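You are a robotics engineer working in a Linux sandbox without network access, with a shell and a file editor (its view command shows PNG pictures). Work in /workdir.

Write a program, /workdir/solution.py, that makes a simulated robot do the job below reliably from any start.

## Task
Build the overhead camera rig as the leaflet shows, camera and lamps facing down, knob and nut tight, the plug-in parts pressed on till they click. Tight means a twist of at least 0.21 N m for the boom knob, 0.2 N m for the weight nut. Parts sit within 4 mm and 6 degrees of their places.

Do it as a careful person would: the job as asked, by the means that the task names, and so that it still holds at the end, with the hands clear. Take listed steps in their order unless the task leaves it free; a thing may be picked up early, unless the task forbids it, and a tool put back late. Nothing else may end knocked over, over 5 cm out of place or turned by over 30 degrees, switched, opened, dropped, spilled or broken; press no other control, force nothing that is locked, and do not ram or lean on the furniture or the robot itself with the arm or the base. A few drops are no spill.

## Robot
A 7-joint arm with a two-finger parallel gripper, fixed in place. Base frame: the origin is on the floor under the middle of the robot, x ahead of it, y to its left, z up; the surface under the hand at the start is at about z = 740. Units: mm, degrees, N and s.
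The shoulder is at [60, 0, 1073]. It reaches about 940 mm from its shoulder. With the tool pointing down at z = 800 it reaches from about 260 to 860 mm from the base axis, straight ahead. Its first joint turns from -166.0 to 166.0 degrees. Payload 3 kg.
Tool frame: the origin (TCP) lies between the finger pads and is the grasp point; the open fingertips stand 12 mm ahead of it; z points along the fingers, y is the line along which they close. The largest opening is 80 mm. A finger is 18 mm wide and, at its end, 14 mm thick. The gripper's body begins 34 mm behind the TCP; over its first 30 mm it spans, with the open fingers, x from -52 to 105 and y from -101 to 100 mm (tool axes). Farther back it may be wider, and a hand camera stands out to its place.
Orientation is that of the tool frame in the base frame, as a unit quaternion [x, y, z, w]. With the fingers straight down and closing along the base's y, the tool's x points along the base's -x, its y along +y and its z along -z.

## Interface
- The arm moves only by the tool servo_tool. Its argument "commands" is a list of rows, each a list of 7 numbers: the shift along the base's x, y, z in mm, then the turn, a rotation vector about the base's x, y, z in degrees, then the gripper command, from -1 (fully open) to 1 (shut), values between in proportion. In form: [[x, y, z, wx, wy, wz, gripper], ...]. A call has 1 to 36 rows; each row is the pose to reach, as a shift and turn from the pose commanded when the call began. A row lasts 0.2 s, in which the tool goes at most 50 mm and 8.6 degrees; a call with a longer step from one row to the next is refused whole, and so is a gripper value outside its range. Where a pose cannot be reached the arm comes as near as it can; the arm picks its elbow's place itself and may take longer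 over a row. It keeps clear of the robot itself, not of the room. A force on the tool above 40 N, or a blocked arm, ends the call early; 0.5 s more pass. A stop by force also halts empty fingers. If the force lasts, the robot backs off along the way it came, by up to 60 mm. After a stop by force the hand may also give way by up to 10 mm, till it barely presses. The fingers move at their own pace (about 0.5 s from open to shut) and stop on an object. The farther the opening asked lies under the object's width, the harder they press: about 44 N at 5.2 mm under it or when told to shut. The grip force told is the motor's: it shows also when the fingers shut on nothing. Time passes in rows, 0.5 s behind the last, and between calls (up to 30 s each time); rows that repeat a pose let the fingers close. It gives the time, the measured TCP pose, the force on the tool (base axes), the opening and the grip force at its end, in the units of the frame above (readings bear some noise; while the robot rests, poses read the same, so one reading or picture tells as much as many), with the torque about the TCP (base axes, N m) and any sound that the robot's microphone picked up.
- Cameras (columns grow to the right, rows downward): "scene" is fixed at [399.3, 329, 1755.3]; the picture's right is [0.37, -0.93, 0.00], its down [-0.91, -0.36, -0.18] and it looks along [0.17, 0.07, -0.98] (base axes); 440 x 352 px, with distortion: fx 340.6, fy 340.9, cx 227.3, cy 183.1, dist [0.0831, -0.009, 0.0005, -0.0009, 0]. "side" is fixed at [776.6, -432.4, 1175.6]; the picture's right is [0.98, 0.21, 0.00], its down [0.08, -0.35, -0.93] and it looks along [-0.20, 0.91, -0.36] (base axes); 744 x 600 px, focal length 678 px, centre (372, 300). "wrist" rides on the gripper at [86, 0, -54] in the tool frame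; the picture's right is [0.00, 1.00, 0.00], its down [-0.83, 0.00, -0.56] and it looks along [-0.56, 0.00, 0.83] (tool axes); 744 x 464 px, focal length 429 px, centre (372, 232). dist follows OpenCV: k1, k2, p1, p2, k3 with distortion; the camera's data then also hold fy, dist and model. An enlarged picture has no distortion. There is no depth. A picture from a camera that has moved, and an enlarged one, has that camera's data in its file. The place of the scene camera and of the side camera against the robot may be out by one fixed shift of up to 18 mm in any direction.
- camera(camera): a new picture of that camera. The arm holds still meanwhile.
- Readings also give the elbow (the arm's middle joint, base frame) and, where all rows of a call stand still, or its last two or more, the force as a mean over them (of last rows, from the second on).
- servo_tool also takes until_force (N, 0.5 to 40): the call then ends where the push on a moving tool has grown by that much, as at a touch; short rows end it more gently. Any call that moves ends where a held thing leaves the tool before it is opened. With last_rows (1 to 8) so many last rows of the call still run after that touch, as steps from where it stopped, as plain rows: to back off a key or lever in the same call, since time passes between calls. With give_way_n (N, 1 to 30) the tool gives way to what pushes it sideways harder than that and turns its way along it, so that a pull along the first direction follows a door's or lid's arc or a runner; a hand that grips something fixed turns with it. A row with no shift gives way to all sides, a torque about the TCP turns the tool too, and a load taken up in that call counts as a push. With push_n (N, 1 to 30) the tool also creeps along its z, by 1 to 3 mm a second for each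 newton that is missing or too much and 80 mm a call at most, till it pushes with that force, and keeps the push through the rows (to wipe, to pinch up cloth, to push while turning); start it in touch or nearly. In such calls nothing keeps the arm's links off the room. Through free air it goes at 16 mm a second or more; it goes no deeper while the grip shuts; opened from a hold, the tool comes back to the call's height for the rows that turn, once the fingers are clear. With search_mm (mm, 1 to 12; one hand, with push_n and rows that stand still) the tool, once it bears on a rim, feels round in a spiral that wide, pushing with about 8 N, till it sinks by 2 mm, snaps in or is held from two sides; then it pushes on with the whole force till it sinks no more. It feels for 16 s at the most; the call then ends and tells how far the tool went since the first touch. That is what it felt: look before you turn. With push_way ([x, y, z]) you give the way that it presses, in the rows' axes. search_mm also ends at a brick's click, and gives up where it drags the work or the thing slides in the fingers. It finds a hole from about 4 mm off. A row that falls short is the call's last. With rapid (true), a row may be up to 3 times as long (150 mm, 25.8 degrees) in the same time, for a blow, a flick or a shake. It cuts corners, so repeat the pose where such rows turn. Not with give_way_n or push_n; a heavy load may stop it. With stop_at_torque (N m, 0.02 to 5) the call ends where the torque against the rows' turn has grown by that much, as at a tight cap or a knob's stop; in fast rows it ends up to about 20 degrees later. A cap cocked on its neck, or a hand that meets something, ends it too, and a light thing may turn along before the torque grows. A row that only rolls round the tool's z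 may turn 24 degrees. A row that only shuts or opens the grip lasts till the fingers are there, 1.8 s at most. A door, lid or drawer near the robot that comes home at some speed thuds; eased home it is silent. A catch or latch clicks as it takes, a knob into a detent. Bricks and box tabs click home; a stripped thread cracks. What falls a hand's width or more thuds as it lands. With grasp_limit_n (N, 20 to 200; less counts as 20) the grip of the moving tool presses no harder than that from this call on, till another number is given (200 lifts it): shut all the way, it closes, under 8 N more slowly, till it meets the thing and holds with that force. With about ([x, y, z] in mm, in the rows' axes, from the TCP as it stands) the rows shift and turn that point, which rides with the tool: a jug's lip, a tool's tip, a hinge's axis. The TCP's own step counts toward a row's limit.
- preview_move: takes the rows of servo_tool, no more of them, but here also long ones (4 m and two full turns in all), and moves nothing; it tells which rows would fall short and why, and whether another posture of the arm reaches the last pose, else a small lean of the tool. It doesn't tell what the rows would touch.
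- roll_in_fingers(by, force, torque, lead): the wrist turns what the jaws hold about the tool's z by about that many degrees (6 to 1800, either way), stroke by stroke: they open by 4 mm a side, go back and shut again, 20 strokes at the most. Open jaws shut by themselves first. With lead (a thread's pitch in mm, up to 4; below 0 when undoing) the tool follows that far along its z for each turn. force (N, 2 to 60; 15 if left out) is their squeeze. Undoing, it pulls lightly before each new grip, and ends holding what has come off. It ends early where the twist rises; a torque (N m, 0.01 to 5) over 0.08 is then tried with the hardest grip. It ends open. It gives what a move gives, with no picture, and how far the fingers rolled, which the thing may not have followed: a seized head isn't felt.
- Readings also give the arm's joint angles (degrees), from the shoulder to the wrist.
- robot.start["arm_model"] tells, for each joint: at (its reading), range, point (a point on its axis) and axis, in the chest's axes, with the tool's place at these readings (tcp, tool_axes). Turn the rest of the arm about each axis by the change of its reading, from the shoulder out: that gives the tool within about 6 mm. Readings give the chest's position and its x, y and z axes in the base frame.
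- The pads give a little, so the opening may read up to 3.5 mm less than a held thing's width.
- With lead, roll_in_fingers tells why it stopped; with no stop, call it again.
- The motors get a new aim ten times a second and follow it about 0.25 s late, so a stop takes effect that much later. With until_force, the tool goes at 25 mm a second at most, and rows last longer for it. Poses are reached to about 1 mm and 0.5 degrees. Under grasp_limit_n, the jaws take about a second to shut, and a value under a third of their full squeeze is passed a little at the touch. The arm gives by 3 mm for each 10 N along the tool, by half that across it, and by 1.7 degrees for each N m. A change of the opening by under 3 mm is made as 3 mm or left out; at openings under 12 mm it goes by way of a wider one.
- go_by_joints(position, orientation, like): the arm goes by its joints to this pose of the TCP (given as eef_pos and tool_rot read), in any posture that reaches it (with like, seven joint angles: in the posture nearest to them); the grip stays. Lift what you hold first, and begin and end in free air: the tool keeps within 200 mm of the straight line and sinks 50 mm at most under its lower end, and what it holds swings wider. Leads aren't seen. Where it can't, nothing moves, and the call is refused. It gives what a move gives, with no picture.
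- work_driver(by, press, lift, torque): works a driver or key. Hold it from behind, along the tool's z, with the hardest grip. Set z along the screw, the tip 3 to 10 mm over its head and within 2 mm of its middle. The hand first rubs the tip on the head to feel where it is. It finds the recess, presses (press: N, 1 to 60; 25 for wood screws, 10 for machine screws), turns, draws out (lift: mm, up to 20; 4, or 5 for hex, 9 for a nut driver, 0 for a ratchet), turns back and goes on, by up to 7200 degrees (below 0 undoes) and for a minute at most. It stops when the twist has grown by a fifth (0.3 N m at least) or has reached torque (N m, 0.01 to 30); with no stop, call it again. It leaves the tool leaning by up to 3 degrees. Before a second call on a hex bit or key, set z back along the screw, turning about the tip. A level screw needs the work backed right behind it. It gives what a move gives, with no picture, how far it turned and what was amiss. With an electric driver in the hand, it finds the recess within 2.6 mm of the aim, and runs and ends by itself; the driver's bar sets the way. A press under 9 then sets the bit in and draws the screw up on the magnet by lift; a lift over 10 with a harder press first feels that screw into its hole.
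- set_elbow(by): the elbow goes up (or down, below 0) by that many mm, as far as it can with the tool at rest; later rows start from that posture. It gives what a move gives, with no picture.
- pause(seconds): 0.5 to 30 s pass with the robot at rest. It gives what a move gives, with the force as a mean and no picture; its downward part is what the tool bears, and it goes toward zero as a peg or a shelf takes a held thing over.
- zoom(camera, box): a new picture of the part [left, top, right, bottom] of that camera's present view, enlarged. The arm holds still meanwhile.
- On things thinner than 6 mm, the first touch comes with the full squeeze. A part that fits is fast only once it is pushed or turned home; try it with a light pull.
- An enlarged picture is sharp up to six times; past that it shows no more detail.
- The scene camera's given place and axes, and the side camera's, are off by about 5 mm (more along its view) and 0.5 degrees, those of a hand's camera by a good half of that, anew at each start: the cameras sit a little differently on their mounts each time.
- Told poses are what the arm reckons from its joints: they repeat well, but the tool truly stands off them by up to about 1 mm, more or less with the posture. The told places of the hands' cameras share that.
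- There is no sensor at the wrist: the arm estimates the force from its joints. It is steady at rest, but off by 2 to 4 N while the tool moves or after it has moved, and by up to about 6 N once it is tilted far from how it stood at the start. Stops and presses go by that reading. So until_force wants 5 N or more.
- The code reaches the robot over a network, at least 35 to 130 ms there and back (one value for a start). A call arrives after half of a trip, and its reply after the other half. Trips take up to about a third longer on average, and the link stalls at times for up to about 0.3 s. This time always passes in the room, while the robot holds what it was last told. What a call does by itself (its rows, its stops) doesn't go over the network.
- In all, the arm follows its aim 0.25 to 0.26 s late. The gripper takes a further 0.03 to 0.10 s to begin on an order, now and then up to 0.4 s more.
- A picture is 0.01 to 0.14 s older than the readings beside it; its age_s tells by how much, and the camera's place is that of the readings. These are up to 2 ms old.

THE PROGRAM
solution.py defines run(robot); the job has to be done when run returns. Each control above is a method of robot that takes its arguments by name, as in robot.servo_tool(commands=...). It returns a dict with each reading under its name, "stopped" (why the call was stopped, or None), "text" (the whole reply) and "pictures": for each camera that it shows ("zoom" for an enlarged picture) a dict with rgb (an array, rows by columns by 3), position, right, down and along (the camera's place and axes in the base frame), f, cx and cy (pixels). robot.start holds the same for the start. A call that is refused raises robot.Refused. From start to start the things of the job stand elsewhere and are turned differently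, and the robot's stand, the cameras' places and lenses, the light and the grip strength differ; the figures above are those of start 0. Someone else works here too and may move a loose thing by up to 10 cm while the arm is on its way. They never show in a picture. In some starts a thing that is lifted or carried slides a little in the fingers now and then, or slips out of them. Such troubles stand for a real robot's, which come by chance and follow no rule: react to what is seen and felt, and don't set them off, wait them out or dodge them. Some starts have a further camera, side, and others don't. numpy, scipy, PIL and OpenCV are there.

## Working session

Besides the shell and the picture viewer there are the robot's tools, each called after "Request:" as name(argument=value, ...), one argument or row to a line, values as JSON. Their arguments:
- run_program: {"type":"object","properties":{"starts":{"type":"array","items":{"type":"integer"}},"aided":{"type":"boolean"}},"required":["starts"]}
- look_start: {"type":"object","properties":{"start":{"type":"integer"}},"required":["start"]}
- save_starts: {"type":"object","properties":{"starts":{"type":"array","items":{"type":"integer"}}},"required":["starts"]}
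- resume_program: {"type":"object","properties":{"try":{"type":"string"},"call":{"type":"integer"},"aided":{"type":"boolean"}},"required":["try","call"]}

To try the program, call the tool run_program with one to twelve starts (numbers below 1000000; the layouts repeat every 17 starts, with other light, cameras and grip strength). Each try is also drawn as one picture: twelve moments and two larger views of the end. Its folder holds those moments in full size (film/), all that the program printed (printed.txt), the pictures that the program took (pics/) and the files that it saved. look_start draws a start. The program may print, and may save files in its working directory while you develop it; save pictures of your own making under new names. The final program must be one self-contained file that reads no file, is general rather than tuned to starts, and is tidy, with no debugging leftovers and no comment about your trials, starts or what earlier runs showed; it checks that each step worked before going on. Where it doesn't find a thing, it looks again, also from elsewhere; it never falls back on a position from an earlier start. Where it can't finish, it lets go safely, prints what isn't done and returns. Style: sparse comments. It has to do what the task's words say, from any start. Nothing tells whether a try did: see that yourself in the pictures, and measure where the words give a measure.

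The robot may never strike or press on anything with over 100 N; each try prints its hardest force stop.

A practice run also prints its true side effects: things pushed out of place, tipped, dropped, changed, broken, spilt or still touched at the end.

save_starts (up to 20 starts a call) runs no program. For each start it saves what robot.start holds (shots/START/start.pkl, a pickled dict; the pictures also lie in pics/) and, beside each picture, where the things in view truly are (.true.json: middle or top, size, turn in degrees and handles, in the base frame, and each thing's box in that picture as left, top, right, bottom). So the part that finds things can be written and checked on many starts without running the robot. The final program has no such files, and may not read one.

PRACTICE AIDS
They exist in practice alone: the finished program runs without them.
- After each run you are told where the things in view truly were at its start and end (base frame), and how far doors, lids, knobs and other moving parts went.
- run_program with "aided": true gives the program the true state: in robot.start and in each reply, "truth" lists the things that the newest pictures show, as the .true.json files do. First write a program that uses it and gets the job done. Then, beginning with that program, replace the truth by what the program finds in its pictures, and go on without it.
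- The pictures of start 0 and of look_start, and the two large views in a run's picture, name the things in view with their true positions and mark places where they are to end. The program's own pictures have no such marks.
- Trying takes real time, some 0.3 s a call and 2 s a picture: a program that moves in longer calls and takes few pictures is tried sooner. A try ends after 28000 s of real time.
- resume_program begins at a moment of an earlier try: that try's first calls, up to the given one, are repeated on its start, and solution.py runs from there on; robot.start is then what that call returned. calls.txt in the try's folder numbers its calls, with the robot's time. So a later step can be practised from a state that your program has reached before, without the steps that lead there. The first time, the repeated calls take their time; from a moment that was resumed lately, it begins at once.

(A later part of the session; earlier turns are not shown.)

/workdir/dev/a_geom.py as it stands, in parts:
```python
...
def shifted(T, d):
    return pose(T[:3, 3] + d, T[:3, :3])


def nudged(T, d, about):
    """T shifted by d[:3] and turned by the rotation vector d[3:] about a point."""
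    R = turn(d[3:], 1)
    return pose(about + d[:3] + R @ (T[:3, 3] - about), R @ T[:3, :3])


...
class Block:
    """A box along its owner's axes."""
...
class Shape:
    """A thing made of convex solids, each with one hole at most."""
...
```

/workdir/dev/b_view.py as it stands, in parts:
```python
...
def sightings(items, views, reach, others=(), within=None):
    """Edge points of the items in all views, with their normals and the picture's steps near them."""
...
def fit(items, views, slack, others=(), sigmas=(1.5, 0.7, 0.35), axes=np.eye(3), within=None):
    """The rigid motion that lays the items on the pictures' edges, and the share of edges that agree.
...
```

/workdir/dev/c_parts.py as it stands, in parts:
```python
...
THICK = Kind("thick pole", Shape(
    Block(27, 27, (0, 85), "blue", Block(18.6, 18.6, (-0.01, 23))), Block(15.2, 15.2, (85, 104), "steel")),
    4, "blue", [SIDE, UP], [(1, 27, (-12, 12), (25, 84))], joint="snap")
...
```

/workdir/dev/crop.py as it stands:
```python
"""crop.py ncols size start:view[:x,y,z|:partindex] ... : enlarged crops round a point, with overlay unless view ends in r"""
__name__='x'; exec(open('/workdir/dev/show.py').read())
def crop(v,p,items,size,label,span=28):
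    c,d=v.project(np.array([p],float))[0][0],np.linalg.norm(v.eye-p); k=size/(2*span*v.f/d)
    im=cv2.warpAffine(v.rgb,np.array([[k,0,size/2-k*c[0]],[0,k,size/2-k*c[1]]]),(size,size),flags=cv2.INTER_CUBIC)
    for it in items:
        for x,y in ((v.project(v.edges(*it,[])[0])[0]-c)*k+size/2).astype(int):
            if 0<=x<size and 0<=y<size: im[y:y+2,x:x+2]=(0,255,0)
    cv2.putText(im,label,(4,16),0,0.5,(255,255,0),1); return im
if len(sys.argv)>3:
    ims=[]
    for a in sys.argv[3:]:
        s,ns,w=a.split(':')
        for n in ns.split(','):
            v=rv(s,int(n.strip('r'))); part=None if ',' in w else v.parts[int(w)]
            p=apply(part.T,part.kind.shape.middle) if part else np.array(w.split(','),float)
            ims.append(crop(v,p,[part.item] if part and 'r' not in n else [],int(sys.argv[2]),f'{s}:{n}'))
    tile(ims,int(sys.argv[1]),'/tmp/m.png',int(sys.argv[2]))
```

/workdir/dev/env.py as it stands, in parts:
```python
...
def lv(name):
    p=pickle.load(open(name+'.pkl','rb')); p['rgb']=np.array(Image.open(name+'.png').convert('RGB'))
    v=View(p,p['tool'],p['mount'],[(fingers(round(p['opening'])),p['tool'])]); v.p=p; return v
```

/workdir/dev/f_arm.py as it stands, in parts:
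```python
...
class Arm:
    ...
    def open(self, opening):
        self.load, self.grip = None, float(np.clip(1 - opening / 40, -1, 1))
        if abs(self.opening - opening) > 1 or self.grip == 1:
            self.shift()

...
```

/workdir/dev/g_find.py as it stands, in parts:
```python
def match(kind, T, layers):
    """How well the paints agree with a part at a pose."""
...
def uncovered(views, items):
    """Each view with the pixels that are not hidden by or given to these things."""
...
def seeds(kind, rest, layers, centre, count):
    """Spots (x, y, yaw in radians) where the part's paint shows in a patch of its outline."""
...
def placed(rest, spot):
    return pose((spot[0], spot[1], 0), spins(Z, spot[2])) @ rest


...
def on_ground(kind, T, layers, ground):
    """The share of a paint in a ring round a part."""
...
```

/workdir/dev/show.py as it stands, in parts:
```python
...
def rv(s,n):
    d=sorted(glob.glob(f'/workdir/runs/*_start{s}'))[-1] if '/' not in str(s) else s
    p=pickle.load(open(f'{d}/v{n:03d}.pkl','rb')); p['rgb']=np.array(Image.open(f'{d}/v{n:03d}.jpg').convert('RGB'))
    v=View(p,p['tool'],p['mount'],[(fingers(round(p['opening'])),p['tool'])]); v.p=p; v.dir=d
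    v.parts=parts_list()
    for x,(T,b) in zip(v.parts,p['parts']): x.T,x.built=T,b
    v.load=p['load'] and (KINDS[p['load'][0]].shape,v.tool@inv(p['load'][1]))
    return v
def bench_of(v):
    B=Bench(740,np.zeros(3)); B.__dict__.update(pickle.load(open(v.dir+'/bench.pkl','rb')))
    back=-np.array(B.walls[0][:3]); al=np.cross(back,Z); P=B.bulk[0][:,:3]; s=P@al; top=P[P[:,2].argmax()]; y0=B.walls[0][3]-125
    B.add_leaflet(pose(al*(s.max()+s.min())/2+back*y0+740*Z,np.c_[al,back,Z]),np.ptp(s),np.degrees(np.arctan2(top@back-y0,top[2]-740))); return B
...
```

```bash
cd /workdir && sed -n 1,330p dev/k_job.py
```

```text
PITCH, TWIST, THREAD, SQUASH = 1.25, 0.38, 7.5, 12


class Handler(Scout):
    """Picks parts up and puts them down."""

    def __init__(self, robot):
        super().__init__(robot)
        self.site, self.carried, self.way_out, self.whim = None, None, Z, 0

    def future(self):
        """The parts that are yet to come on the rig, at their places."""
        poses = assembled(self.parts, self.base.T if self.base.built else self.site)
        return [(part.kind.shape, T) for part, T in poses.items() if not part.built]

    def stand(self, part, poses, lead=None, more=()):
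        return Stand(self.chain, self.bench, part.kind, poses, [*self.things(part), *more], lead, self.whim)

    def creep(self, tool, step=4.0):
        """A slow straight move that gives up at a touch."""
        for _ in range(3):
            self.arm.line(tool, step, until_force=7)
            if not self.arm.stopped:
                return self.arm.reach(tool, step)
        if gap(self.arm.tool, tool)[0] > 1.5:
            raise Trouble("the hand met something")

    def take(self, part, stance):
        """Grip and lift a part; False if things turn out to lie otherwise than planned for."""
        arm, planned, known = self.arm, part.T, len(self.things())
        self.way_out = Z
        self.travel(shifted(stance.tool, stance.back), stance.q)
        arm.open(stance.opening)
        views = [self.look()]
        self.examine(part, views)
        self.refresh(views, part)
        far, angle = gap(*(T @ pose(part.kind.shape.middle) for T in (planned, part.T)))
        if far > 4 or angle > 6 or len(self.things()) < known:
            return False
        self.way_out = unit(stance.back)
        self.creep(shifted(part.T @ inv(planned) @ stance.tool, stance.back * 0.5))
        self.examine(part, views + [self.look()])
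        self.creep(part.T @ inv(planned) @ stance.tool)
        arm.open(stance.load.width - SQUASH if part.kind.soft else 0)
        log("grip", part.kind.name, stance.load.width, arm.opening, arm.squeeze, arm.force)  # DEV
        if arm.squeeze < 2 or abs(arm.opening + 0.5 - stance.load.width) > 4 + SQUASH * part.kind.soft:
            arm.open(stance.opening)
            raise Trouble(f"the fingers missed the {part.kind.name}")
        arm.load, self.carried, perched = dataclasses.replace(stance.load, width=arm.opening), part, part.perched
        part.lose(arm.tool[:3, 3])
        self.gauge([self.look()])
        if perched:
            arm.line(shifted(arm.tool, part.lead * Z), 3, until_force=12)
            if arm.stopped:
                part.perched = True
                self.let_go(part, stance)
                raise Trouble(f"the {part.kind.name} is stuck")
        self.way_out = Z
        arm.line(shifted(arm.tool, stance.lift * Z), 8)
        return True

    def press(self, goal, force, idle, slant=0 * Z):
        """Go down till the hand bears with a force or there is a click; gives the height left above the goal."""
        arm, touch = self.arm, np.inf
        for _ in range(30):
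            felt, left = arm.force - idle, arm.tool[2, 3] - goal[2, 3]
            if "snap" in arm.sounds or felt[2] > force or left < -4:
                break
            if felt[2] < 4 and 1.5 < left < touch - 3:
                arm.line(shifted(arm.tool, -(left + 0.5) * Z), 1.2, until_force=6)
                touch = arm.tool[2, 3] - goal[2, 3]
            else:
                side = (felt - felt[2] * slant)[:2]
                arm.shift((*(side - side.clip(-3, 3)) * 0.12, -np.clip((force - felt[2]) / 3, 0.8, 2)))
        log("press", force, arm.force - idle, arm.tool[:3, 3] - goal[:3, 3], arm.sounds)  # DEV
        return arm.tool[2, 3] - goal[2, 3]

    def ease(self, idle):
        """Give way till the hand barely bears on anything."""
        for _ in range(4):
            felt = self.arm.force - idle
            if np.linalg.norm(felt) > 5:
                self.arm.shift(felt * (0.12, 0.12, 0.35))

    def let_go(self, part, stance):
        arm = self.arm
        part.T, self.way_out = arm.tool @ inv(arm.load.hold), unit(stance.back)
        arm.open(stance.opening)
        arm.line(shifted(arm.tool, stance.back), 10)

    def set_down(self, part, stance):
        """Put the held part on the table."""
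        arm = self.arm
        self.travel(shifted(stance.T @ arm.load.hold, (stance.lift + 10) * Z), stance.q)
        self.gauge([self.look()])
        goal = stance.T @ arm.load.hold
        arm.reach(shifted(goal, 12 * Z), 6)
        idle, arm.sounds = arm.force, ""
        if self.press(goal, 5 + 20 * (part is self.base), idle) > 8:
            raise Trouble(f"the {part.kind.name} does not get down on the table")
        self.let_go(part, stance)
        part.T, part.blocked = stance.T, False
        self.bench.claim(*part.item)
        if part.T[2, 2] > 0.99 or part.kind.as_laid_out(part.T):
            self.examine(part, [self.look()])
        else:
            part.lose(apply(part.T, part.kind.shape.middle))

    def parking(self, part, rest, spot):
        """The stand for a part at a free spot; a lying one points across the arm, which can then lean along it."""
        heading = np.arctan2(rest[1, 2], rest[0, 2])
        if abs(rest[2, 2]) < 0.99:
            yaws = np.radians(self.bearing(spot) + np.array([90, -90, 60, -60, 120, -120])) - heading
        else:
            yaws = np.radians(np.arange(0, 360 / part.kind.symmetry, 30) if part.kind.symmetry else [0])
        poses = [placed(shifted(rest, self.bench.height * Z), (*spot[:2], yaw)) for yaw in yaws]
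        inland = self.bench.spots()[1]
        near = cKDTree(np.vstack([apply(T, shape.cloud)[:, :2] for shape, T in self.things(part)]))
        clouds = (apply(T, part.kind.shape.cloud) for T in poses)
        poses = [T for T, P in zip(poses, clouds) if inland(P).min() > 15 and near.query(P[:, :2])[0].min() > 12]
        return poses and self.stand(part, poses, more=[] if part.kind in (BASE, BOOM) else self.future())

    def parkings(self, part, rests, near):
        """Stands for a part at free spots, the best first."""
        spots = parking_spots(self.bench, self.chain.shoulder, self.things(part) + self.future(), part.kind, near)
        return filter(None, (self.parking(part, rest, spot) for rest, spot in itertools.product(rests, spots)))

    def plan_aside(self, part, patience=1):
        """Stances that set a part down where it is easier to take, more upright if that can be done."""
        source, kind, rests = self.stand(part, [part.T]), part.kind, []
        for rest in sorted(kind.rests, key=lambda r: -r[2, 2]):
            gain = rest[2, 2] - part.T[2, 2]
            rests += [rest] if gain > -0.5 else []
            rests += kind.teeters(rest) if gain > 0.5 and not kind.as_laid_out(part.T) else []
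        stands = self.parkings(part, rests, part.T[:3, 3]) if transfer(source, patience=1) else ()
        return next(filter(None, (transfer(source, stand, patience=patience) for stand in stands)), None)

    def move(self, part, stances):
        """Carry out a planned move over the table; False if there is no plan."""
        if stances:
            log("aside", part.kind.name, stances[1].T[:3, 3], round(stances[1].T[2, 2]), [round(float(s.cost), 1) for s in stances])  # DEV
        if stances and self.take(part, stances[0]):
            self.set_down(part, stances[1])
        return bool(stances)

    def unload(self):
        """Put the held part down at a free spot, in one of its ways of resting if that can be done."""
        arm, part = self.arm, self.carried
        for stand in () if arm.load.astray else self.parkings(part, part.kind.rests, arm.tool[:3, 3]):
            if stance := stand.best(arm.load):
                return self.set_down(part, stance)
        for spot in parking_spots(self.bench, self.chain.shoulder, self.things(), part.kind, arm.tool[:3, 3]):
            with contextlib.suppress(NoWay):
                R = turn(Z, self.bearing(spot) - self.bearing(arm.tool[:3, 3])) @ arm.tool[:3, :3]
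                self.travel(pose(spot + (2 * part.kind.shape.radius + 60) * Z, R))
                return self.lay_down()
        raise Trouble(f"there is no place to put the {part.kind.name} down")

    def lay_down(self):
        """Lower the held part till it bears on something, and leave it there."""
        arm = self.arm
        arm.line(shifted(arm.tool, (self.bench.height - arm.tool[2, 3]) * Z), 3, until_force=6)
        arm.open(arm.opening + 14)
        self.carried.lose(arm.tool[:3, 3])
        arm.line(shifted(arm.tool, -80 * arm.tool[:3, 2]), 10)

    @contextlib.contextmanager
    def supposing(self, poses):
        """Plan as if parts had other poses, or none."""
        real = {part: part.T for part in poses}
        for part, T in poses.items():
            part.T = T
        yield
        for part, T in real.items():
            part.T = T

    def stroke(self, group, push):
        """Where the shut fingertips start to push things along, with the posture there; None if there's no room."""
        foot, way = group[0], unit(push)
        own, side = apply(foot.T, foot.kind.shape.cloud[::2]), np.cross(Z, way)
        before, after, span = self.room(), self.bench.room(self.things(*group)), np.ptp(own @ side)
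        leans = itertools.product((0, 15, -15, 23, -23, 35, -35, 45, -45), (0, 20, -20, 40, -40))
        leans = sorted(leans, key=lambda pair: np.hypot(*pair))[:-8]
        offsets = (0, 0.22 * span, -0.22 * span) if span > 80 and not foot.built else (0,)
        for offset, (tilt, roll), flip in itertools.product(offsets, leans, (1, -1)):
            R = turn(side, tilt) @ turn(way, roll) @ np.c_[flip * way, -flip * side, -Z]
            tool = pose(apply(foot.T, foot.kind.core) + offset * side - 12 * R[:, 2], R)
            tool[2, 3] += own[:, 2].min() + 2 - hand(0).above(tool[2])
            if self.chain.posture(tool)[1] > 30:
                continue
            while hand(0).spare(apply(inv(tool), own)) < 3:
                tool = shifted(tool, -3 * way)
            q, back = self.chain.posture(tool)[0], -60 * R[:, 2]
            stops = [(before, s * back) for s in (0, 0.5, 1)] + [(after, s * push) for s in (0.3, 0.6, 1.1)]
            if q is not None and fingers(0).depth(apply(inv(shifted(tool, 15 * way)), own)).max() > 4:
                if all(self.fits(room, shifted(tool, d), q) for room, d in (*stops, (after, push + back))):
                    return tool, q
        return None

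    def fits(self, room, tool, q):
        there, strain = self.chain.posture(tool, q, 5)
        return strain < 12 and np.abs(there - q).max() < 45 and room.spare_for(*self.chain.forward(there), 0) > 0

    def slides(self, group, push):
        """Whether things can slide over the table without meeting others."""
        inland, others = self.bench.spots()[1], self.things(*group) + self.bench.boards
        cloud = np.vstack([apply(part.T, part.kind.shape.cloud[::2]) for part in group])
        path = np.vstack([cloud + s * push for s in np.arange(1, 0, -10 / np.linalg.norm(push))])
        for shape, T in others:
            P = apply(inv(T), path)
            if shape.depth(P[np.linalg.norm(P - shape.middle, axis=1) < shape.radius]).max(initial=0) > 2:
                return False
        foot = cloud[cloud[:, 2] < cloud[:, 2].min() + 25]
        return inland(foot + push / 2).min() > 0 and inland(foot + push).min() > 15

    def pushes(self, part=None):
        """Shifts over the table; for a part only those that take it inwards or away from high things, the best first."""
        pushes = np.vstack([far * Rod.spokes(spread(12, 1) + RANDOM.random()) for far in (45, 90, 140)])
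        if not part:
            return pushes
        high = np.vstack([apply(T, shape.cloud) for shape, T in self.bench.boards + self.rig(part)])
        P = (apply(part.T, part.kind.shape.corners) + np.vstack([0 * Z, pushes])[:, None])[..., :2]
        reach = np.abs(np.linalg.norm(P.mean(axis=1) - self.chain.shoulder[:2], axis=1) - 550)
        freedom = cKDTree(high[:, :2]).query(P)[0].mean(axis=1).clip(0, 150) - (reach - 150).clip(0)
        gain = (freedom[1:] - freedom[0]) / (np.linalg.norm(pushes, axis=1) + 60)
        return pushes[np.argsort(-gain)[:np.sum(gain > 0.15)]]

    def plan_shove(self, group, pushes, plan=lambda: True):
        """The first push that can be made and after which there is a plan, with its stroke; or None."""
        for push in pushes if group else ():
            stroke = self.slides(group, push) and self.stroke(group, push)
            with self.supposing({part: shifted(part.T, push) for part in group}):
                if stroke and plan():
                    return push, *stroke
        return None

    def shove(self, group, *planning):
        """Push a part, or the parts of the rig, over the table; False if no push helps."""
        arm, planned = self.arm, self.plan_shove(group, *planning)
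        if not planned:
            return False
        foot, (push, tool, q) = group[0], planned
        log("shove", foot.kind.name, push, round(lean(-tool[:3, 2])), tool[:3, 3])  # DEV
        arm.open(0)
        self.way_out = -tool[:3, 2]
        self.travel(shifted(tool, 60 * self.way_out), q)
        self.creep(tool)
        arm.line(shifted(tool, push + 5 * unit(push)), 3, until_force=28 if foot is self.base else 12)
        done = (arm.tool - tool)[:3, 3] * (1, 1, 0) - 5 * unit(push)
        for part in group:
            part.T = shifted(part.T, done)
        arm.line(shifted(arm.tool, -8 * unit(push)), 4)
        arm.line(shifted(arm.tool, 60 * self.way_out), 10)
        if foot.built:
            self.confirm_rig(self.circle(apply(foot.T, 100 * Z), [(-60, -5), (60, -5)], (300, 370, 440)))
        else:
            foot.lose(apply(foot.T, foot.kind.core))
        return True

    def clear_round(self, part, plan):
        """Set aside a neighbour of a part so that a plan can be made; False if that doesn't help."""
        loose = [p for p in self.parts[1:] if p is not part and p.T is not None and not (p.built or p.perched)]
        loose = sorted(loose, key=lambda p: cKDTree(apply(p.T, p.kind.shape.corners)).query(part.T[:3, 3])[0])[:4]

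        def helps(gone):
            with self.supposing(dict.fromkeys(gone)):
                return gone and plan()

        if not helps(loose):
            return False
        for other in loose[::-1]:
            fewer = [p for p in loose if p is not other]
            loose = fewer if helps(fewer) else loose
        return any(self.move(p, self.plan_aside(p, 4)) or self.shove([p], self.pushes(p)) for p in loose)

    def make_room(self, part, plan):
        """Move a neighbour, the part itself or the rig, to get nearer to a plan; False if nothing helps."""
        alone, rig = [part] * (not part.perched), [p for p in self.parts if p.built or p.perched]
        pushes = self.pushes(part)
        return (self.clear_round(part, plan) or self.shove(alone, pushes)
                or self.clear_round(part, lambda: self.plan_shove(alone, pushes))
                or self.shove(rig, self.pushes(), plan))

    def loosen(self, part):
        """One move that makes a part easier to take; False if there is none."""
        return self.move(part, self.plan_aside(part, 4)) or self.make_room(part, lambda: self.plan_aside(part))


class Builder(Handler):
    """Puts the parts on in their order, checking each."""

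    def fetch(self, part):
        """One move that brings a part nearer to its seat; gives the stance there once the part is in hand."""
        twins = [p for p in self.parts if p.kind is part.kind and not p.built and p.T is not None]
        for twin in [part] if part.perched else sorted(twins, key=lambda p: gap(p.T, self.base.T)[0]):
            stances = transfer(self.stand(twin, [twin.T]), self.stand(twin, [part.seat], part.lead))
            if stances:
                part.T, twin.T = twin.T, part.T
                log("fetch", part.kind.name, [(round(s.cost, 1), round(lean(-s.tool[:3, 2]))) for s in stances], stances[0].load.hold[:3, 3])  # DEV
                return stances[1] if self.take(part, stances[0]) else None
        if not self.loosen(part):
            raise NoPlan(f"the hand can't get at the {part.kind.name}")
        return None

    def aim(self, part, stance):
        """Look at the held part and its seat from close by; gives the seat, turned as the stance has it."""
        arm, parent = self.arm, part.parent
        above = shifted(nearest_alike(part.kind, part.seat, stance.T) @ arm.load.hold, (part.lead + 6) * Z)
        tools = self.lookouts(self.look(), above, stance.q, apply(part.seat, part.lead * Z), parent)
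        views = self.look_from(tools, stance.q)
        if not views:
            raise NoWay(f"there is no way to the seat of the {part.kind.name}")
        self.gauge(views)
        self.confirm_rig(views)
        return nearest_alike(part.kind, self.seat_in(views, part), stance.T)

    def seat_in(self, views, part):
        """A part's seat, measured on the nearby edges of what bears it."""
        parent, within = part.parent, (apply(part.seat, part.lead / 2 * Z), 55)
        others = self.rig(parent, part) + ([(part.kind.shape, part.seat)] if part.T is not None else [])
        D, score = fit([parent.item], views, (1, 1, 0.6, 0.3, 0.3, 2), others, (1.2, 0.6, 0.3), within=within)
        log("aim", round(score, 2), (D @ part.seat - part.seat)[:3, 3], rotvec(D))  # DEV
        return D @ part.seat if score > AGREE else part.seat

    def slant(self, part):
        """The sideways share of a push on a part that keeps the rig from tipping."""
        lever = part.seat[:3, 3] - self.base.T[:3, 3]
        return 0.4 * lever * (1, 1, 0) / max(lever[2], 200)
```

```bash
cd /workdir && sed -n 330,600p dev/k_job.py
```

```text
        return 0.4 * lever * (1, 1, 0) / max(lever[2], 200)

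    def feel(self, idle):
        """Slide the held part round on a rim in a widening spiral; True once it sinks."""
        arm, at = self.arm, 0 * Z
        arm.shift(0.4 * ((arm.force - idle)[2] - 8) * Z)
        top, turns = arm.tool[2, 3], 4.5 * np.sqrt(spread(80, 1))
        for piece in (0.7 * turns[:, None] * Rod.spokes(turns)).reshape(-1, 5, 3):
            arm.follow([shifted(arm.tool, p - at) for p in piece])
            at = piece[-1]
            if arm.tool[2, 3] < top - 1.5:
                log("felt", at)  # DEV
                return True
        arm.shift(-at)
        return False

    def insert(self, part, goal, idle):
        """Let the held part into its seat; False if it stays on the rim or meets nothing."""
        arm, within = self.arm, THREAD + 2.5 if part.kind.joint == "screw" else min(0.6 * part.lead, 4)
        for force in (8, 12, 11, 11, 11):
            left = self.press(goal, force, idle)
            if "snap" in arm.sounds or left < within:
                return "snap" in arm.sounds or left > -4 or (arm.force - idle)[2] > 4
            if force > 8 and not self.feel(idle):
                break
        return False

    def put_on(self, part, stance):
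        """Bring the held part over its seat, let it in and make it fast."""
        arm, joint = self.arm, part.kind.joint
        seat = self.aim(part, stance)
        self.travel(shifted(seat @ arm.load.hold, (part.lead + 6) * Z), stance.q)
        self.gauge([self.look()])
        goal = seat @ arm.load.hold
        arm.reach(shifted(goal, (part.lead + 3) * Z), 4)
        idle, arm.sounds = arm.force, ""
        entered = self.insert(part, goal, idle)
        if entered and joint == "snap":
            self.press(goal, 31, idle, self.slant(part))
            part.fast = "snap" in arm.sounds
        self.ease(idle)
        if not entered:
            arm.line(shifted(arm.tool, (goal[2, 3] + part.lead + 10 - arm.tool[2, 3]) * Z), 2, until_force=12)
            if not arm.stopped:
                raise Trouble(f"the {part.kind.name} does not go in")
            self.ease(idle)
        part.perched = True
        if entered and joint == "screw" and lean(-arm.tool[:3, 2]) < 5:
            part.T = arm.tool @ inv(arm.load.hold)
            arm.open(stance.opening)
            self.screw_down(part)
        else:
            self.let_go(part, stance)

    def over(self, part, height, opening):
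        """Bring the upright hand over a part on the rig; gives its pose with the TCP at a height on the part."""
        room, options = self.bench.room(self.things(part)), []
        for yaw in range(0, 360, 15):
            tool = pose(apply(part.T, height * Z), turn(Z, yaw) @ DOWN)
            q, strain = self.chain.posture(shifted(tool, 35 * Z))
            spare = room.spare_for(tool, self.chain.forward(q)[1], opening) if strain < 12 else -np.inf
            if spare > -2:
                options.append((min(spare, 6) - strain - abs(q[6] - self.arm.q[6]) / 60, tool, q))
        if not options:
            return None
        _, tool, q = max(options, key=lambda o: o[0])
        self.way_out = Z
        self.travel(shifted(tool, 35 * Z), q)
        self.arm.open(opening)
        return tool

    def screw_down(self, part):
        """Turn a knob or nut till it is tight; one that went tight before it was down is first undone."""
        arm, lowest = self.arm, part.seat[2, 3] + 15.5
        spot = apply(part.T, 15.5 * Z)
        for by in [-720] * part.fast + [1800] + [900] * 4:
            arm.reach(pose(spot, turn(Z, rotvec(arm.tool[:3, :3] @ DOWN)[2]) @ DOWN), 5)
            arm.roll(by, np.sign(by) * PITCH, TWIST * (1 if by > 0 else 1.5))
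            log("roll", arm.stopped, arm.tool[:3, 3] - part.seat[:3, 3], arm.sounds, DEV["tail"])  # DEV
            spot[2] = max(min(arm.tool[2, 3], lowest + THREAD), lowest)
            part.fast = by > 0 and "twist" in str(arm.stopped)
            if by > 0 and arm.stopped:
                break
        arm.open(part.kind.grips[0][1] + 10)
        arm.line(shifted(arm.tool, 60 * Z), 10)

    def push_home(self, part, tool):
        """Press on a plug-in part with the shut fingers, harder than any of them needs."""
        arm = self.arm
        self.creep(shifted(tool, 6 * Z))
        idle, arm.sounds = arm.force, ""
        self.press(tool, 33, idle, self.slant(part))
        part.fast = "snap" in arm.sounds or (arm.force - idle)[2] > 33
        self.ease(idle)
        arm.line(shifted(tool, 50 * Z), 10)

    def judge(self, part, views):
        """Find a part at or just above its seat; it counts as built if it is fast and home."""
        seat, kind, fits = self.seat_in(views, part), part.kind, []
        for up in (0, 4, 8, 14):
            start = shifted(seat, up * Z)
            D, score = fit([(kind.shape, start)], views, (1.5, 1.5, 3, 2, 2, 3), self.rig(part), (2, 1, 0.5))
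            fits.append((score - 0.003 * up, D @ start))
        score, T = max(fits, key=lambda f: f[0])
        paint = match(kind, T, uncovered(views, []))
        off, angle = apply(T, kind.shape.middle) - apply(seat, kind.shape.middle), gap(T, seat)[1]
        log("judge", kind.name, round(score, 2), round(paint, 2), off, round(angle, 1), part.fast)  # DEV
        part.T, part.perched = T, score > (0.35 if paint > 0.3 else 0.7) and off[2] > -4
        home = np.linalg.norm(off) < 3.2 and off[2] < (2.5 if kind.joint == "loose" else 1.5) and angle < 5.5
        part.built = part.perched and part.fast and home
        if part.built:
            found = inv(seat) @ T
            part.T = part.seat @ pose(found[:3, 3] * (1, 1, 0), turn(Z, rotvec(found)[2]))

    def inspect(self, part):
        """Look at a part that should be on its seat, from near by and, if that leaves a doubt, from all round."""
        arm, views = self.arm, [self.look()]
        top = apply(part.seat, part.kind.shape.size[2] * Z)
        views += self.look_from(self.lookouts(views[0], arm.tool, arm.q, top, part), arm.q)
        self.track(views)
        self.judge(part, views)
        if not part.perched or (part.fast and not part.built):
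            views += self.circle(top, [(-70, 0), (0, -20), (70, 0)], (180, 240, 300))
            self.confirm_rig(views)
            self.judge(part, views)
        if not part.perched:
            part.lose(top)
            part.fast = part.kind.joint == "loose"

    def search(self, part):
        """A part that is nowhere on the table may have dropped onto its seat."""
        super().search(part)
        if part.missing and part.parent and part.parent.built:
            part.T = part.seat
            self.inspect(part)
            part.missing = part.T is None

    def advance(self, part):
        """One step towards a part being home."""
        joint, off = part.kind.joint, gap(part.T, part.seat)[0] if part.perched else np.inf
        if self.arm.load:
            stance = self.stand(part, [part.seat], part.lead).best(self.arm.load)
            if not stance:
                return self.unload()
            self.put_on(part, stance)
        elif joint == "screw" and off < THREAD + 2.5 and self.over(part, 15.5, part.kind.grips[0][1] + 12) is not None:
            self.screw_down(part)
        elif joint == "snap" and off < 3.5 and (tool := self.over(part, part.kind.shape.size[2] + 12, 0)) is not None:
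            self.push_home(part, tool)
        elif stance := self.fetch(part):
            self.put_on(part, stance)
        else:
            return None
        return self.inspect(part)

    def regroup(self, part):
        """Get the hand out of whatever it was doing, and see what became of the part."""
        arm, carried = self.arm, self.carried
        if carried and carried.T is None and not arm.load and not carried.missing:
            carried.lose(arm.tool[:3, 3])
            arm.open(min(carried.kind.grips[0][1] + 12, 80))
        if self.room().spare_for(*self.chain.forward(arm.q), arm.opening, arm.load) < 10:
            arm.line(shifted(arm.tool, 40 * self.way_out), 4, until_force=12)
        if part is carried and part.parent and part.parent.built and not arm.load:
            if part.perched or (part.T is None and np.linalg.norm((part.last - part.seat[:3, 3])[:2]) < 50):
                part.T = part.seat if part.T is None else part.T
                self.inspect(part)

    def persist(self, part, step, done):
        """Repeat a step till it is done, looking for lost parts and recovering from mishaps on the way."""
        searches = misses = 0
        for _ in range(24):
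            if done():
                return
            lost, load = [p for p in self.parts if p.T is None and (p is part or not p.missing)], self.arm.load
            self.whim = 2 * max(misses - 1, 0)
            try:
                if load and (load.astray or self.carried is not part or misses % 3 == 0 or step != self.advance):
                    self.unload()
                elif lost and not load:
                    searches += part.missing
                    self.search(lost[0])
                else:
                    step(part)
            except Trouble as trouble:
                log("TROUBLE", trouble, self.arm.tool[:3, 3].round(), self.arm.opening, self.arm.squeeze)  # DEV
                misses += 4 if isinstance(trouble, NoPlan) else 1
                if misses > 9:
                    raise
                with contextlib.suppress(Trouble):
                    self.regroup(part)
            if searches > 0 and part.missing:
                raise Trouble(f"the {part.kind.name} is not to be seen")
        raise Trouble(f"the {part.kind.name} does not get to its place")

    def choose_site(self, stay=False):
        """Choose where the rig will stand and point, and note the parts that it would put out of reach."""
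        best = (np.inf, [], None)
        for S in BASE.alike():
            site = self.base.T @ S
            best = min(best, (*effort(self.chain, self.bench, self.parts, site, best[0]), site), key=lambda b: b[0])
        for site in roomy_sites(self.bench, self.chain.shoulder, self.things(self.base)) if best[0] > 16 and not stay else ():
            work, blocked = effort(self.chain, self.bench, self.parts, site, best[0] - 4)
            best = min(best, (work + 4, blocked, site), key=lambda b: b[0])
        log("site", round(best[0], 1), best[2][:3, 3], best[2][:3, 0], gap(best[2], self.base.T)[0], [p.kind.name for p in best[1]])  # DEV
        self.site = best[2]
        for part in self.parts:
            part.blocked = part in best[1]

    def place_base(self, base):
        if gap(base.T, self.site)[0] < 15:
            base.T, base.built = nearest_alike(BASE, base.T, self.site), True
            return

        def plan():
            return transfer(self.stand(base, [base.T]), self.stand(base, [self.site]))

        if not (self.move(base, plan()) or self.make_room(base, plan)):
            self.choose_site(stay=True)

    def clear_away(self, part):
        part.blocked = self.loosen(part) and part.blocked

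    def review(self):
        """Look the whole rig over for parts that have been knocked off."""
        views = self.circle(apply(self.parts[3].T, (70, 0, 20)), [(-70, 0), (0, -20), (70, 0)], (260, 320, 380))
        self.track(views)
        for part in self.parts[:8:-1] if views else ():
            if not any(p.parent is part and (p.built or p.perched) for p in self.parts):
                self.judge(part, views)
                if not part.built:
                    self.inspect(part)

    def work(self):
        self.survey()
        self.choose_site()
        self.persist(self.base, self.place_base, lambda: self.base.built)
        for part in self.parts:
            with contextlib.suppress(Trouble):
                self.persist(part, self.clear_away, lambda: not part.blocked)
        for _ in range(2):
            for part in self.parts[1:]:
                self.persist(part, self.advance, lambda: part.built)
            self.review()
            if all(part.built for part in self.parts):
                break

    def retire(self):
        """Put down what is held and lift the hand clear."""
        with contextlib.suppress(Trouble):
            if self.arm.load:
                self.unload()
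        with contextlib.suppress(Trouble):
            if self.arm.load:
                self.lay_down()
            self.overlook(NEAR_ROW[:1], self.bench.centre)


def run(robot):
    builder = Builder(robot)
    try:
        builder.work()
    except Trouble as trouble:
        print(f"Stopped: {trouble}.")
    builder.retire()
    undone = [part.kind.name for part in builder.parts if not part.built]
    print("Not done: " + ", ".join(undone) if undone else "The rig is built.")
```

```bash
cd /workdir && cat dev/dry.py dev/why.py dev/dbg.py dev/env.py; cat /tmp/w.py; ls runs | tail -12
```

```text
"""dry.py FIRST LAST [slip share]: the planner on made-up layouts, with perfect eyes and no physics"""
__name__='x'; exec(open('/workdir/dev/show.py').read())
import time,traceback
np.set_printoptions(precision=0,suppress=True,linewidth=200)
W=pickle.load(open('/workdir/dev/worlds.pkl','rb')); ST=pickle.load(open('/workdir/shots/0/start.pkl','rb')); LINES=[]; DEV={'tail':0}
def log(*a):
    LINES.append(' '.join(map(str,a))); open(f'/tmp/dry{SEED[0]}.txt','w').write('\n'.join(LINES)+'\n')
SEED=[0]
class Robot:
    start=ST
    class Refused(Exception): pass
class DryArm(Arm):
    def follow(self,poses,**o):
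        for T in poses:
            q,s=self.chain.posture(T,self.q,5)
            if q is None or s>40: raise Trouble('DRY unreachable')
            self.q,self.tool=q,T
    def shift(self,by=(0,0,0),rows=3,**o): self.follow([shifted(self.tool,by)])
    def swing(self,q,speed): self.q,self.tool=q,self.chain.forward(q)[0]
    def open(self,o): self.load=None; self.opening=o if o>20 or not self.want else self.want; self.squeeze=40; self.want=0
    def look(self): return View(dict(rgb=np.zeros((464,744,3),np.uint8),f=429,cx=372,cy=232),self.tool,self.mount,[(fingers(round(self.opening)),self.tool)])
def fits(J,part,T,room,spots):
    P=apply(T,part.kind.shape.cloud); m=apply(T,part.kind.shape.middle); r=np.linalg.norm((m-chain.shoulder)[:2])
    if not 300<r<(835 if part.kind in(BOOM,BASE,THICK) else 884) or spots(P).min()<12: return False
    for s,U in J.things(part):
        if np.linalg.norm(apply(U,s.middle)-m)<s.radius+part.kind.shape.radius+room+5:
            if s.depth(apply(inv(U),P)).max()>0 or part.kind.shape.depth(apply(inv(T)@U,s.cloud)).max()>0: return False
            if room and cKDTree(apply(U,s.cloud)[:,:2]).query(P[:,:2])[0].min()<room: return False
    return True
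_lose=Part.lose
def lose(self,near): self.was=self.T; _lose(self,near)
Part.lose=lose
class Dry(Builder):
    def __init__(self,seed,slips):
        global Arm
        super().__init__(Robot); self.arm=DryArm(Robot); self.arm.want=0; self.rng=np.random.default_rng(seed); self.seed,self.slips,self.fell=seed,slips,{}
    def survey(self):
        if self.seed>=100:
            v=next(v for v in (rv(self.seed,n) for n in range(9,14)) if v.parts[2].T is not None); B=self.bench=bench_of(v); self.inland=B.spots()[1]
            self.overlook(NEAR_ROW[:1],B.centre); self.charted=True
            for p,o in zip(self.parts,v.parts): p.T=o.T
            return
        rng=self.rng; w=W[sorted(W)[self.seed%len(W)]]; B=self.bench=Bench(740,w['centre']); B.add_leaflet(*w['leaf']); B.bare,B.clutter=w['bare'],w['clutter']; self.inland=B.spots()[1]
        self.overlook(NEAR_ROW[:1],B.centre); self.charted=True
        for k in [0,3,1,2,*range(4,15)]:
            p=self.parts[k]; T=w['parts'][k]
            while self.seed>=len(W) and not(k in(0,3) and T is w['parts'][k] and rng.random()<.6 and fits(self,p,T,5,self.inland)):
                xy=apply(w['leaf'][0],(rng.uniform(-340,425),rng.uniform(-500,-10),0))
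                T=placed(shifted(p.kind.rests[0],740*Z),(*xy[:2],rng.uniform(0,7)))
                if fits(self,p,T,18,self.inland): break
            p.T=T
    def examine(self,*a): pass
    gauge=refresh=confirm_rig=ease=find_rig=examine
    def track(self,*a): return 1
    def seat_in(self,views,part): return part.seat
    def press(self,goal,*a): self.arm.line(goal); self.arm.sounds='snap'; return 0
    def creep(self,tool,step=4): self.arm.stopped=None; self.arm.line(tool,10)
    def judge(self,part,views): part.T,part.perched,part.built=part.seat,True,True
    def screw_down(self,part): part.fast=True; self.arm.line(shifted(self.arm.tool,60*Z))
    def inspect(self,part):
        if part not in self.fell: super().inspect(part)
        else: part.lose(self.arm.tool[:3,3])
    def take(self,part,stance):
        was=part.T; _open=self.arm.open
        def op(o): self.arm.want=stance.load.width if o<stance.load.width-3 else 0; _open(o)
        self.arm.open=op
        try: r=super().take(part,stance)
        finally: del self.arm.open
        rng=self.rng
        if r and part is not self.base and rng.random()<self.slips:
            while True:
                xy=self.base.T[:3,3]+rng.normal(0,90,3) if rng.random()<.5 else was[:3,3]+rng.random()*(self.base.T-was)[:3,3]+rng.normal(0,50,3)
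                on=np.linalg.norm((xy-self.base.T[:3,3])[:2])<55 and part.kind is not BOOM
                T=placed(shifted(part.kind.rests[rng.integers(len(part.kind.rests))],(740.1+20*on)*Z),(*xy[:2],rng.uniform(0,7)))
                if fits(self,part,T,0,self.inland): break
            self.fell[part]=T; self.arm.load=None; self.arm.opening=0
            raise Trouble(f'DRY slip {part.kind.name} up{T[2,2]:.0f} at {apply(inv(self.base.T)@T,part.kind.shape.middle)}')
        return r
    def lay_down(self): raise Trouble('DRY lay_down')
    def search(self,part):
        if part in self.fell: part.T,part.tumbled=self.fell.pop(part),True
        elif part.last is not None and getattr(part,'was',None) is not None:
            T=part.was
            if np.abs(T[2,:3]).max()<.99: k=np.abs(T[2,:3]).argmax(); v=T[:3,k]*np.sign(T[2,k]); T=pose(T[:3,3],turn(unit(np.cross(v,Z)),15)@T[:3,:3])
            T=shifted(T,(740.1-apply(T,part.kind.shape.corners)[:,2].min())*Z) if np.linalg.norm((apply(T,part.kind.core)-self.base.T[:3,3])[:2])>65 else T
            part.T,part.tumbled=T,True
        else: part.missing=True
def one(seed,slips):
    LINES.clear(); SEED[0]=seed; t=time.time(); J=Dry(seed,slips); end='ok'
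    try: J.work()
    except Trouble as e: end=f'FAIL {e}'
    except Exception: end='CRASH '+traceback.format_exc()[-400:]
    open(f'/tmp/dry{seed}.txt','w').write('\n'.join(LINES)+'\n'); n=lambda w:sum(w in l for l in LINES)
    print(seed,f"{time.time()-t:.0f}s slip{n('DRY slip')} aside{n('aside')} shove{n('shove')} trouble{n('TROUBLE')-n('DRY slip')} noway{n('no free way')+n('no way to')}",end,flush=True); return J
if len(sys.argv)>2:
    for seed in range(int(sys.argv[1]),int(sys.argv[2])+1): one(seed,float(sys.argv[3]) if len(sys.argv)>3 else 0)
__name__='x'; exec(open('/workdir/dev/show.py').read())
import time
def job(s,n):
    v=rv(s,n); J=Builder.__new__(Builder); J.bench=bench_of(v); J.parts=v.parts; J.base=v.parts[0]; J.chain=chain; J.charted=True; J.site=J.base.T; J.whim=0
    for p,f in zip(J.parts,v.p['flags']): p.perched,p.fast,p.tumbled=f
    class A: pass
    J.arm=A(); J.arm.q=v.p['q']; J.arm.tool=v.tool; J.arm.mount=v.mount; J.arm.opening=v.p['opening']; J.arm.load=None
    return J
def why(J,idx,n=6):
    p=J.parts[idx]; a=J.stand(p,[p.T])
    H,W,C,Bg=holds(p.kind); r=a.rough_costs(); least=C+r.min(axis=0); seen=set(); rows=[]
    for i in np.argsort(least):
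        if least[i]==np.inf: break
        for j in range(len(a.poses)):
            if (Bg[i],j) in seen or r[j,i]==np.inf: continue
            seen.add((Bg[i],j)); T=a.poses[j]@H[i]; q,st=chain.posture(T)
            if st>60: continue
            balls=chain.forward(q)[1]; R=a.room; h=hand(int(W[i]+8))
            P=apply(inv(T),R.tree.data); out=np.maximum(h.lo[...,0]-P[:,None],P[:,None]-h.hi[...,0]).clip(0); D=np.linalg.norm(out,axis=2)-h.margins-R.extra[:,None]; pi,bi=np.unravel_index(D.argmin(),D.shape)
            ball=(R.tree.query(balls[:,:3])[0]-balls[:,3]-10)
            rows.append((min(D.min(),ball.min(),11-st),f"lean{lean(-T[:3,2]):.0f} w{W[i]} z{T[2,3]-740:.0f} strain{st:.0f} q{q.round()} hand{D.min():.0f}(box{bi} at {R.tree.data[pi].round()}) ball{ball.min():.0f}#{ball.argmin()} st={a.stance(a.poses[j],Load(p.kind,H[i],W[i])) is not None}"))
    print(p.kind.name,p.T[:3,3].round(),'r',np.linalg.norm((p.T[:3,3]-chain.shoulder)[:2]).round(),len(H),len(rows))
    for r in sorted(rows,reverse=True)[:n]: print('  ',r[1])
np.set_printoptions(precision=1,suppress=True,linewidth=200)
import pickle,glob,time
from PIL import Image
TILT=np.radians(34.24)
MOUNT=pose([86,0,-54],np.array([[0,1,0],[-np.cos(TILT),0,-np.sin(TILT)],[-np.sin(TILT),0,np.cos(TILT)]]).T)
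def fing(op): return Shape(*[Block(22,sorted((s*op/2,s*(op/2+t))),z) for s in(-1,1) for t,z in((15,(-9,13)),(27,(-34,-9)))],step=30)
def loadview(name,err=(-1,1.2,-3)):
    p=pickle.load(open(name+'.pkl','rb')); p['rgb']=np.array(Image.open(name+'.png').convert('RGB'))
    if 'camera' in p:
        v=View(p,p['camera'],[(fingers(round(p['opening'])),p['tool'])]); v.tool=p['tool']; v.p=p; return v
    R=Rotation.from_matrix(np.c_[p['right'],p['down'],p['along']]).as_matrix()
    tool=pose(p['eef'],R@MOUNT[:3,:3].T); v=View(p,tool@shifted(MOUNT,err),[(fing(p['opening']),tool)]); v.tool=tool
    v.p=p; return v
def draw(view,items,others=(),k=1,col=(0,255,0),im=None):
    if im is None: im=cv2.resize(view.rgb,None,fx=k,fy=k,interpolation=cv2.INTER_CUBIC)
    for shape,T in items:
        P,N=view.edges(shape,T,others)
        for u in view.project(P)[0]: cv2.circle(im,tuple(np.round(((u+.5)*k-.5)*16).astype(int)),12,col,-1,cv2.LINE_AA,4)
    return im
def tile(ims,n,out,w=None):
    if w: ims=[cv2.resize(i,(w,int(i.shape[0]*w/i.shape[1])),interpolation=cv2.INTER_AREA) for i in ims]
    H=max(i.shape[0] for i in ims);W=max(i.shape[1] for i in ims)
    M=np.zeros((H*((len(ims)+n-1)//n),W*n,3),np.uint8)
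    for k,i in enumerate(ims): M[k//n*H:k//n*H+i.shape[0],k%n*W:k%n*W+i.shape[1]]=i
    Image.fromarray(M).save(out)
np.set_printoptions(precision=2,suppress=True,linewidth=160)
def kinds(): return {'rig base':BASE,'boom arm':BOOM,'thick pole':THICK,'small camera':CAMERA,'boom knob':KNOB,'camera battery':BATTERY,'foam windshield':WINDSHIELD,'weight nut':NUT,'puck lamp':LAMP,'counterweight':WEIGHT,'plug-in microphone':MICROPHONE,'thin pole':THIN}
def truepose(t):
    R=turn(Z,t['yaw'])@turn(Y,t['tilt']); off=np.array([42 if t['name']=='boom arm' else 0,0,t['size'][2]/2])
    return pose(np.array(t['centre'])-R@off,R)
def layout(s): return [t for t in pickle.load(open('/workdir/dev/layouts.pkl','rb'))[s%17] if t['name'] in kinds()]
def err(kind,T,U):
    d=np.linalg.norm(apply(T,kind.shape.middle)-apply(U,kind.shape.middle))
    a=np.degrees(np.arccos(np.clip(T[:3,2]@U[:3,2],-1,1))) if not kind.symmetry else min(gap(T@S,U)[1] for S in kind.alike())
    return d,a
import os,sys
os.environ['OMP_NUM_THREADS']='1'
import glob
for f in sorted(glob.glob('/workdir/dev/[a-k]_*.py')): exec(open(f).read())
exec(open('/workdir/dev/dbg.py').read())
cv2.setNumThreads(1)
log=print; DEV={}
def lv(name):
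    p=pickle.load(open(name+'.pkl','rb')); p['rgb']=np.array(Image.open(name+'.png').convert('RGB'))
    v=View(p,p['tool'],p['mount'],[(fingers(round(p['opening'])),p['tool'])]); v.p=p; return v
__name__='x'; sys=__import__('sys'); sys.argv=[0]; exec(open('/workdir/dev/crop.py').read())
import time; np.set_printoptions(precision=2,suppress=True)
ims=[]
def test(s,ns,i,p=None):
    V=[rv(s,n) for n in ns]; part=V[-1].parts[i]; k=part.kind
    g=part.T if p is None else pose(np.array(p)-k.shape.middle); oth=[x.item for x in V[-1].parts if x.T is not None and x is not part]
    t=time.time(); T,e=attitude(k,g,V,oth); F=sorted(DEV['found'],key=lambda f:-f[0]); r=next((f[0] for f in F if f[1][:3,2]@T[:3,2]<.5),0)
    print(s,k.name,f'edge {e:.2f} up',T[2,:3],f'low {apply(T,k.shape.corners)[:,2].min()-740:.1f} mark {F[0][0]:.0f} vs {r:.0f} {time.time()-t:.0f}s'); ims.append(crop(V[-1],apply(T,k.shape.middle),[(k.shape,T)],250,f'{s}',32))
test(120,[114,115],8); test(120,[119,120],8); test(125,[101,102],8); test(121,[86,87],4,(689,18,756)); test(123,[286,287],12,(646,106,759))
test(119,[156,157],10); test(119,[163,164],10); test(119,[149,150],10); test(112,[143,144],10); test(119,[153,154,155],10,(532,178,750))
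tile(ims,5,'/tmp/m.png',250)
V=[rv(110,n) for n in range(30,33)]; oth=[x.item for x in V[-1].parts if x.T is not None]
print([(round(m,2),T[:3,3]) for m,T in sight(THICK,[shifted(THICK.rests[1],740*Z)],V,oth,bench_of(V[0]).centre)])
025_start117
025_start118
026_start109
026_start110
026_start112
026_start119
026_start120
026_start121
026_start122
026_start123
026_start125
026_start130
```

```bash
cd /workdir && python3 dev/crop.py 4 300 119:149,150,156,157,163,164:10 112:143,144:10; cat dev/crop.py
```

```text
"""crop.py ncols size start:view[:x,y,z|:partindex] ... : enlarged crops round a point, with overlay unless view ends in r"""
__name__='x'; exec(open('/workdir/dev/show.py').read())
def crop(v,p,items,size,label,span=28):
    c,d=v.project(np.array([p],float))[0][0],np.linalg.norm(v.eye-p); k=size/(2*span*v.f/d)
    im=cv2.warpAffine(v.rgb,np.array([[k,0,size/2-k*c[0]],[0,k,size/2-k*c[1]]]),(size,size),flags=cv2.INTER_CUBIC)
    for it in items:
        for x,y in ((v.project(v.edges(*it,[])[0])[0]-c)*k+size/2).astype(int):
            if 0<=x<size and 0<=y<size: im[y:y+2,x:x+2]=(0,255,0)
    cv2.putText(im,label,(4,16),0,0.5,(255,255,0),1); return im
if len(sys.argv)>3:
    ims=[]
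    for a in sys.argv[3:]:
        s,ns,w=a.split(':')
        for n in ns.split(','):
            v=rv(s,int(n.strip('r'))); part=None if ',' in w else v.parts[int(w)]
            p=apply(part.T,part.kind.shape.middle) if part else np.array(w.split(','),float)
            ims.append(crop(v,p,[part.item] if part and 'r' not in n else [],int(sys.argv[2]),f'{s}:{n}'))
    tile(ims,int(sys.argv[1]),'/tmp/m.png',int(sys.argv[2]))
```

View /tmp/m.png

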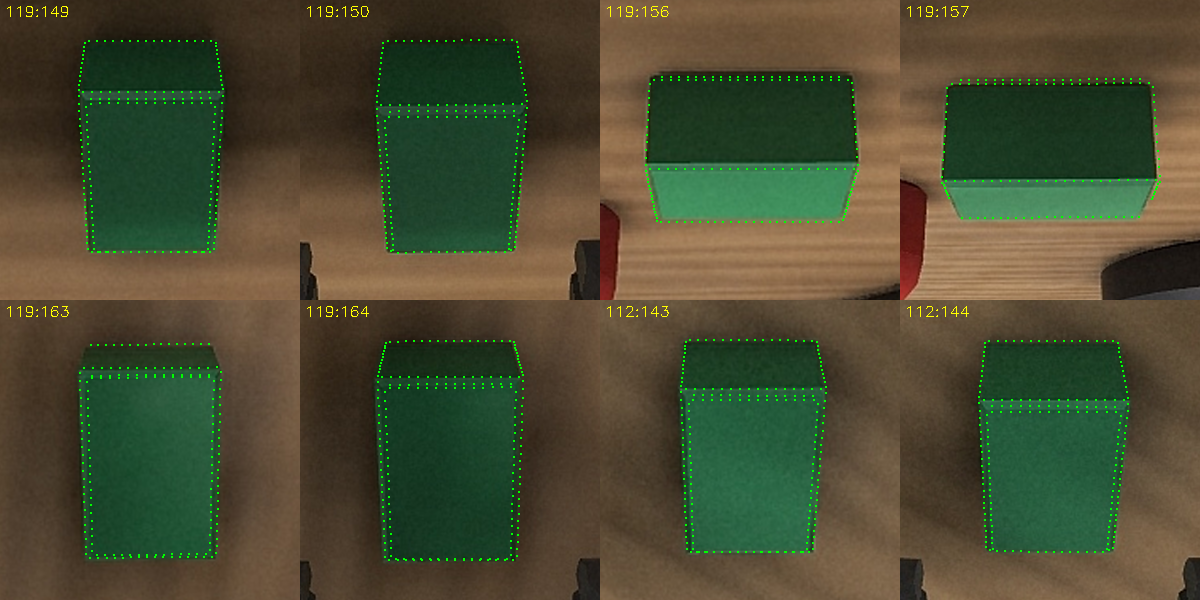

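```bash
cd /workdir && cat > /tmp/w2.py <<'E'
__name__='x'; sys=__import__('sys'); sys.argv=[0]; exec(open('/workdir/dev/crop.py').read())
np.set_printoptions(precision=2,suppress=True)
class Bevel(Block):
    def __init__(s,x,y,h,lo,hi):
        super().__init__(x,y,(0,h),'green'); s.lv=[(0,lo),(lo,0),(h-hi,0),(h,hi)]; s.x,s.y,s.h=x,y,h
        pl=[]
        for n,d in ((X,x/2),(-X,x/2),(Y,y/2),(-Y,y/2)):
            pl+=[np.r_[n+Z,-(d+h-hi)]/2**.5,np.r_[n-Z,-(d-lo)]/2**.5]
        s.planes=np.vstack([s.planes,pl])
    def creases(s,step):
        out=[]
        for z,i in s.lv:
            c=Block(s.x-2*i,s.y-2*i,(z,z)).creases(step); out.append(c[np.unique(c,axis=0,return_index=True)[1]])
        c=Block(s.x,s.y,(s.lv[1][0],s.lv[2][0])).creases(step); out.append(c[c[:,5]==1])
        return np.vstack(out)
class K: pass
def ev(shape,T,V,oth):
    D,e=fit([(shape,T)],V,(1,1,1,.1,.1,2),oth,(1,.5,.3)); o,c=sightings([(shape,D@T)],V,1,oth)[2:]
    return [round(float(np.sum((c*np.exp(-.5*(o/s)**2)).max(axis=1)-.3))) for s in (.3,.2)]
flip=nudged(np.eye(4),np.r_[0,0,0,180,0,0],9.5*Z)
for s,ns in ((119,[149,150]),(112,[143,144]),(119,[163,164]),(119,[156,157])):
    V=[rv(s,n) for n in ns]; part=V[-1].parts[10]; oth=[x.item for x in V[-1].parts if x.T is not None and x is not part]
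    print(s,ns,part.T[2,:3])
    for name,sh in (('step',Shape(Block(34.8,22.8,(0,.6)),Block(36,24,(.6,17.6)),Block(33.4,21.4,(17.6,19)),step=1.5)),*(((lo,hi),Shape(Bevel(36,24,19,lo,hi),step=1.5)) for lo,hi in((.6,1.4),(.6,1.6),(.8,1.5),(1,1.5)))):
        print('   ',name,ev(sh,part.T,V,oth),ev(sh,part.T@flip,V,oth))
V=[rv(110,n) for n in range(30,33)]; oth=[x.item for x in V[-1].parts if x.T is not None]
L=uncovered(V,oth); rest=shifted(THICK.rests[1],740*Z); c=bench_of(V[0]).centre; print(c)
for sp in seeds(THICK,rest,L,c,5): T=placed(rest,sp); print(sp,match(THICK,T,L),on_ground(THICK,T,L,'wood'))
E
python3 /tmp/w2.py; python3 dev/show.py 3 500 110:30,31,32
```

```text
119 [149, 150] [ 0. -0.  1.]
    step [160, 128] [167, 114]
    (0.6, 1.4) [142, 115] [159, 116]
    (0.6, 1.6) [130, 114] [158, 117]
    (0.8, 1.5) [134, 111] [169, 137]
    (1, 1.5) [133, 107] [179, 163]
112 [143, 144] [ 0. -0.  1.]
    step [176, 148] [179, 129]
    (0.6, 1.4) [157, 131] [169, 128]
    (0.6, 1.6) [142, 124] [171, 131]
    (0.8, 1.5) [150, 127] [187, 163]
    (1, 1.5) [149, 124] [196, 184]
119 [163, 164] [-0. -0.  1.]
    step [138, 87] [146, 73]
    (0.6, 1.4) [122, 74] [148, 94]
    (0.6, 1.6) [107, 68] [148, 94]
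    (0.8, 1.5) [117, 70] [155, 107]
    (1, 1.5) [117, 70] [155, 103]
119 [156, 157] [-0.  0. -1.]
    step [154, 95] [130, 76]
    (0.6, 1.4) [127, 76] [103, 56]
    (0.6, 1.6) [125, 69] [89, 42]
    (0.8, 1.5) [114, 73] [90, 46]
    (1, 1.5) [110, 79] [91, 52]
[ 352.98 -620.99  740.  ]
[  31.98 -479.99    0.  ] 0.22977008915163277 0.95404077
```

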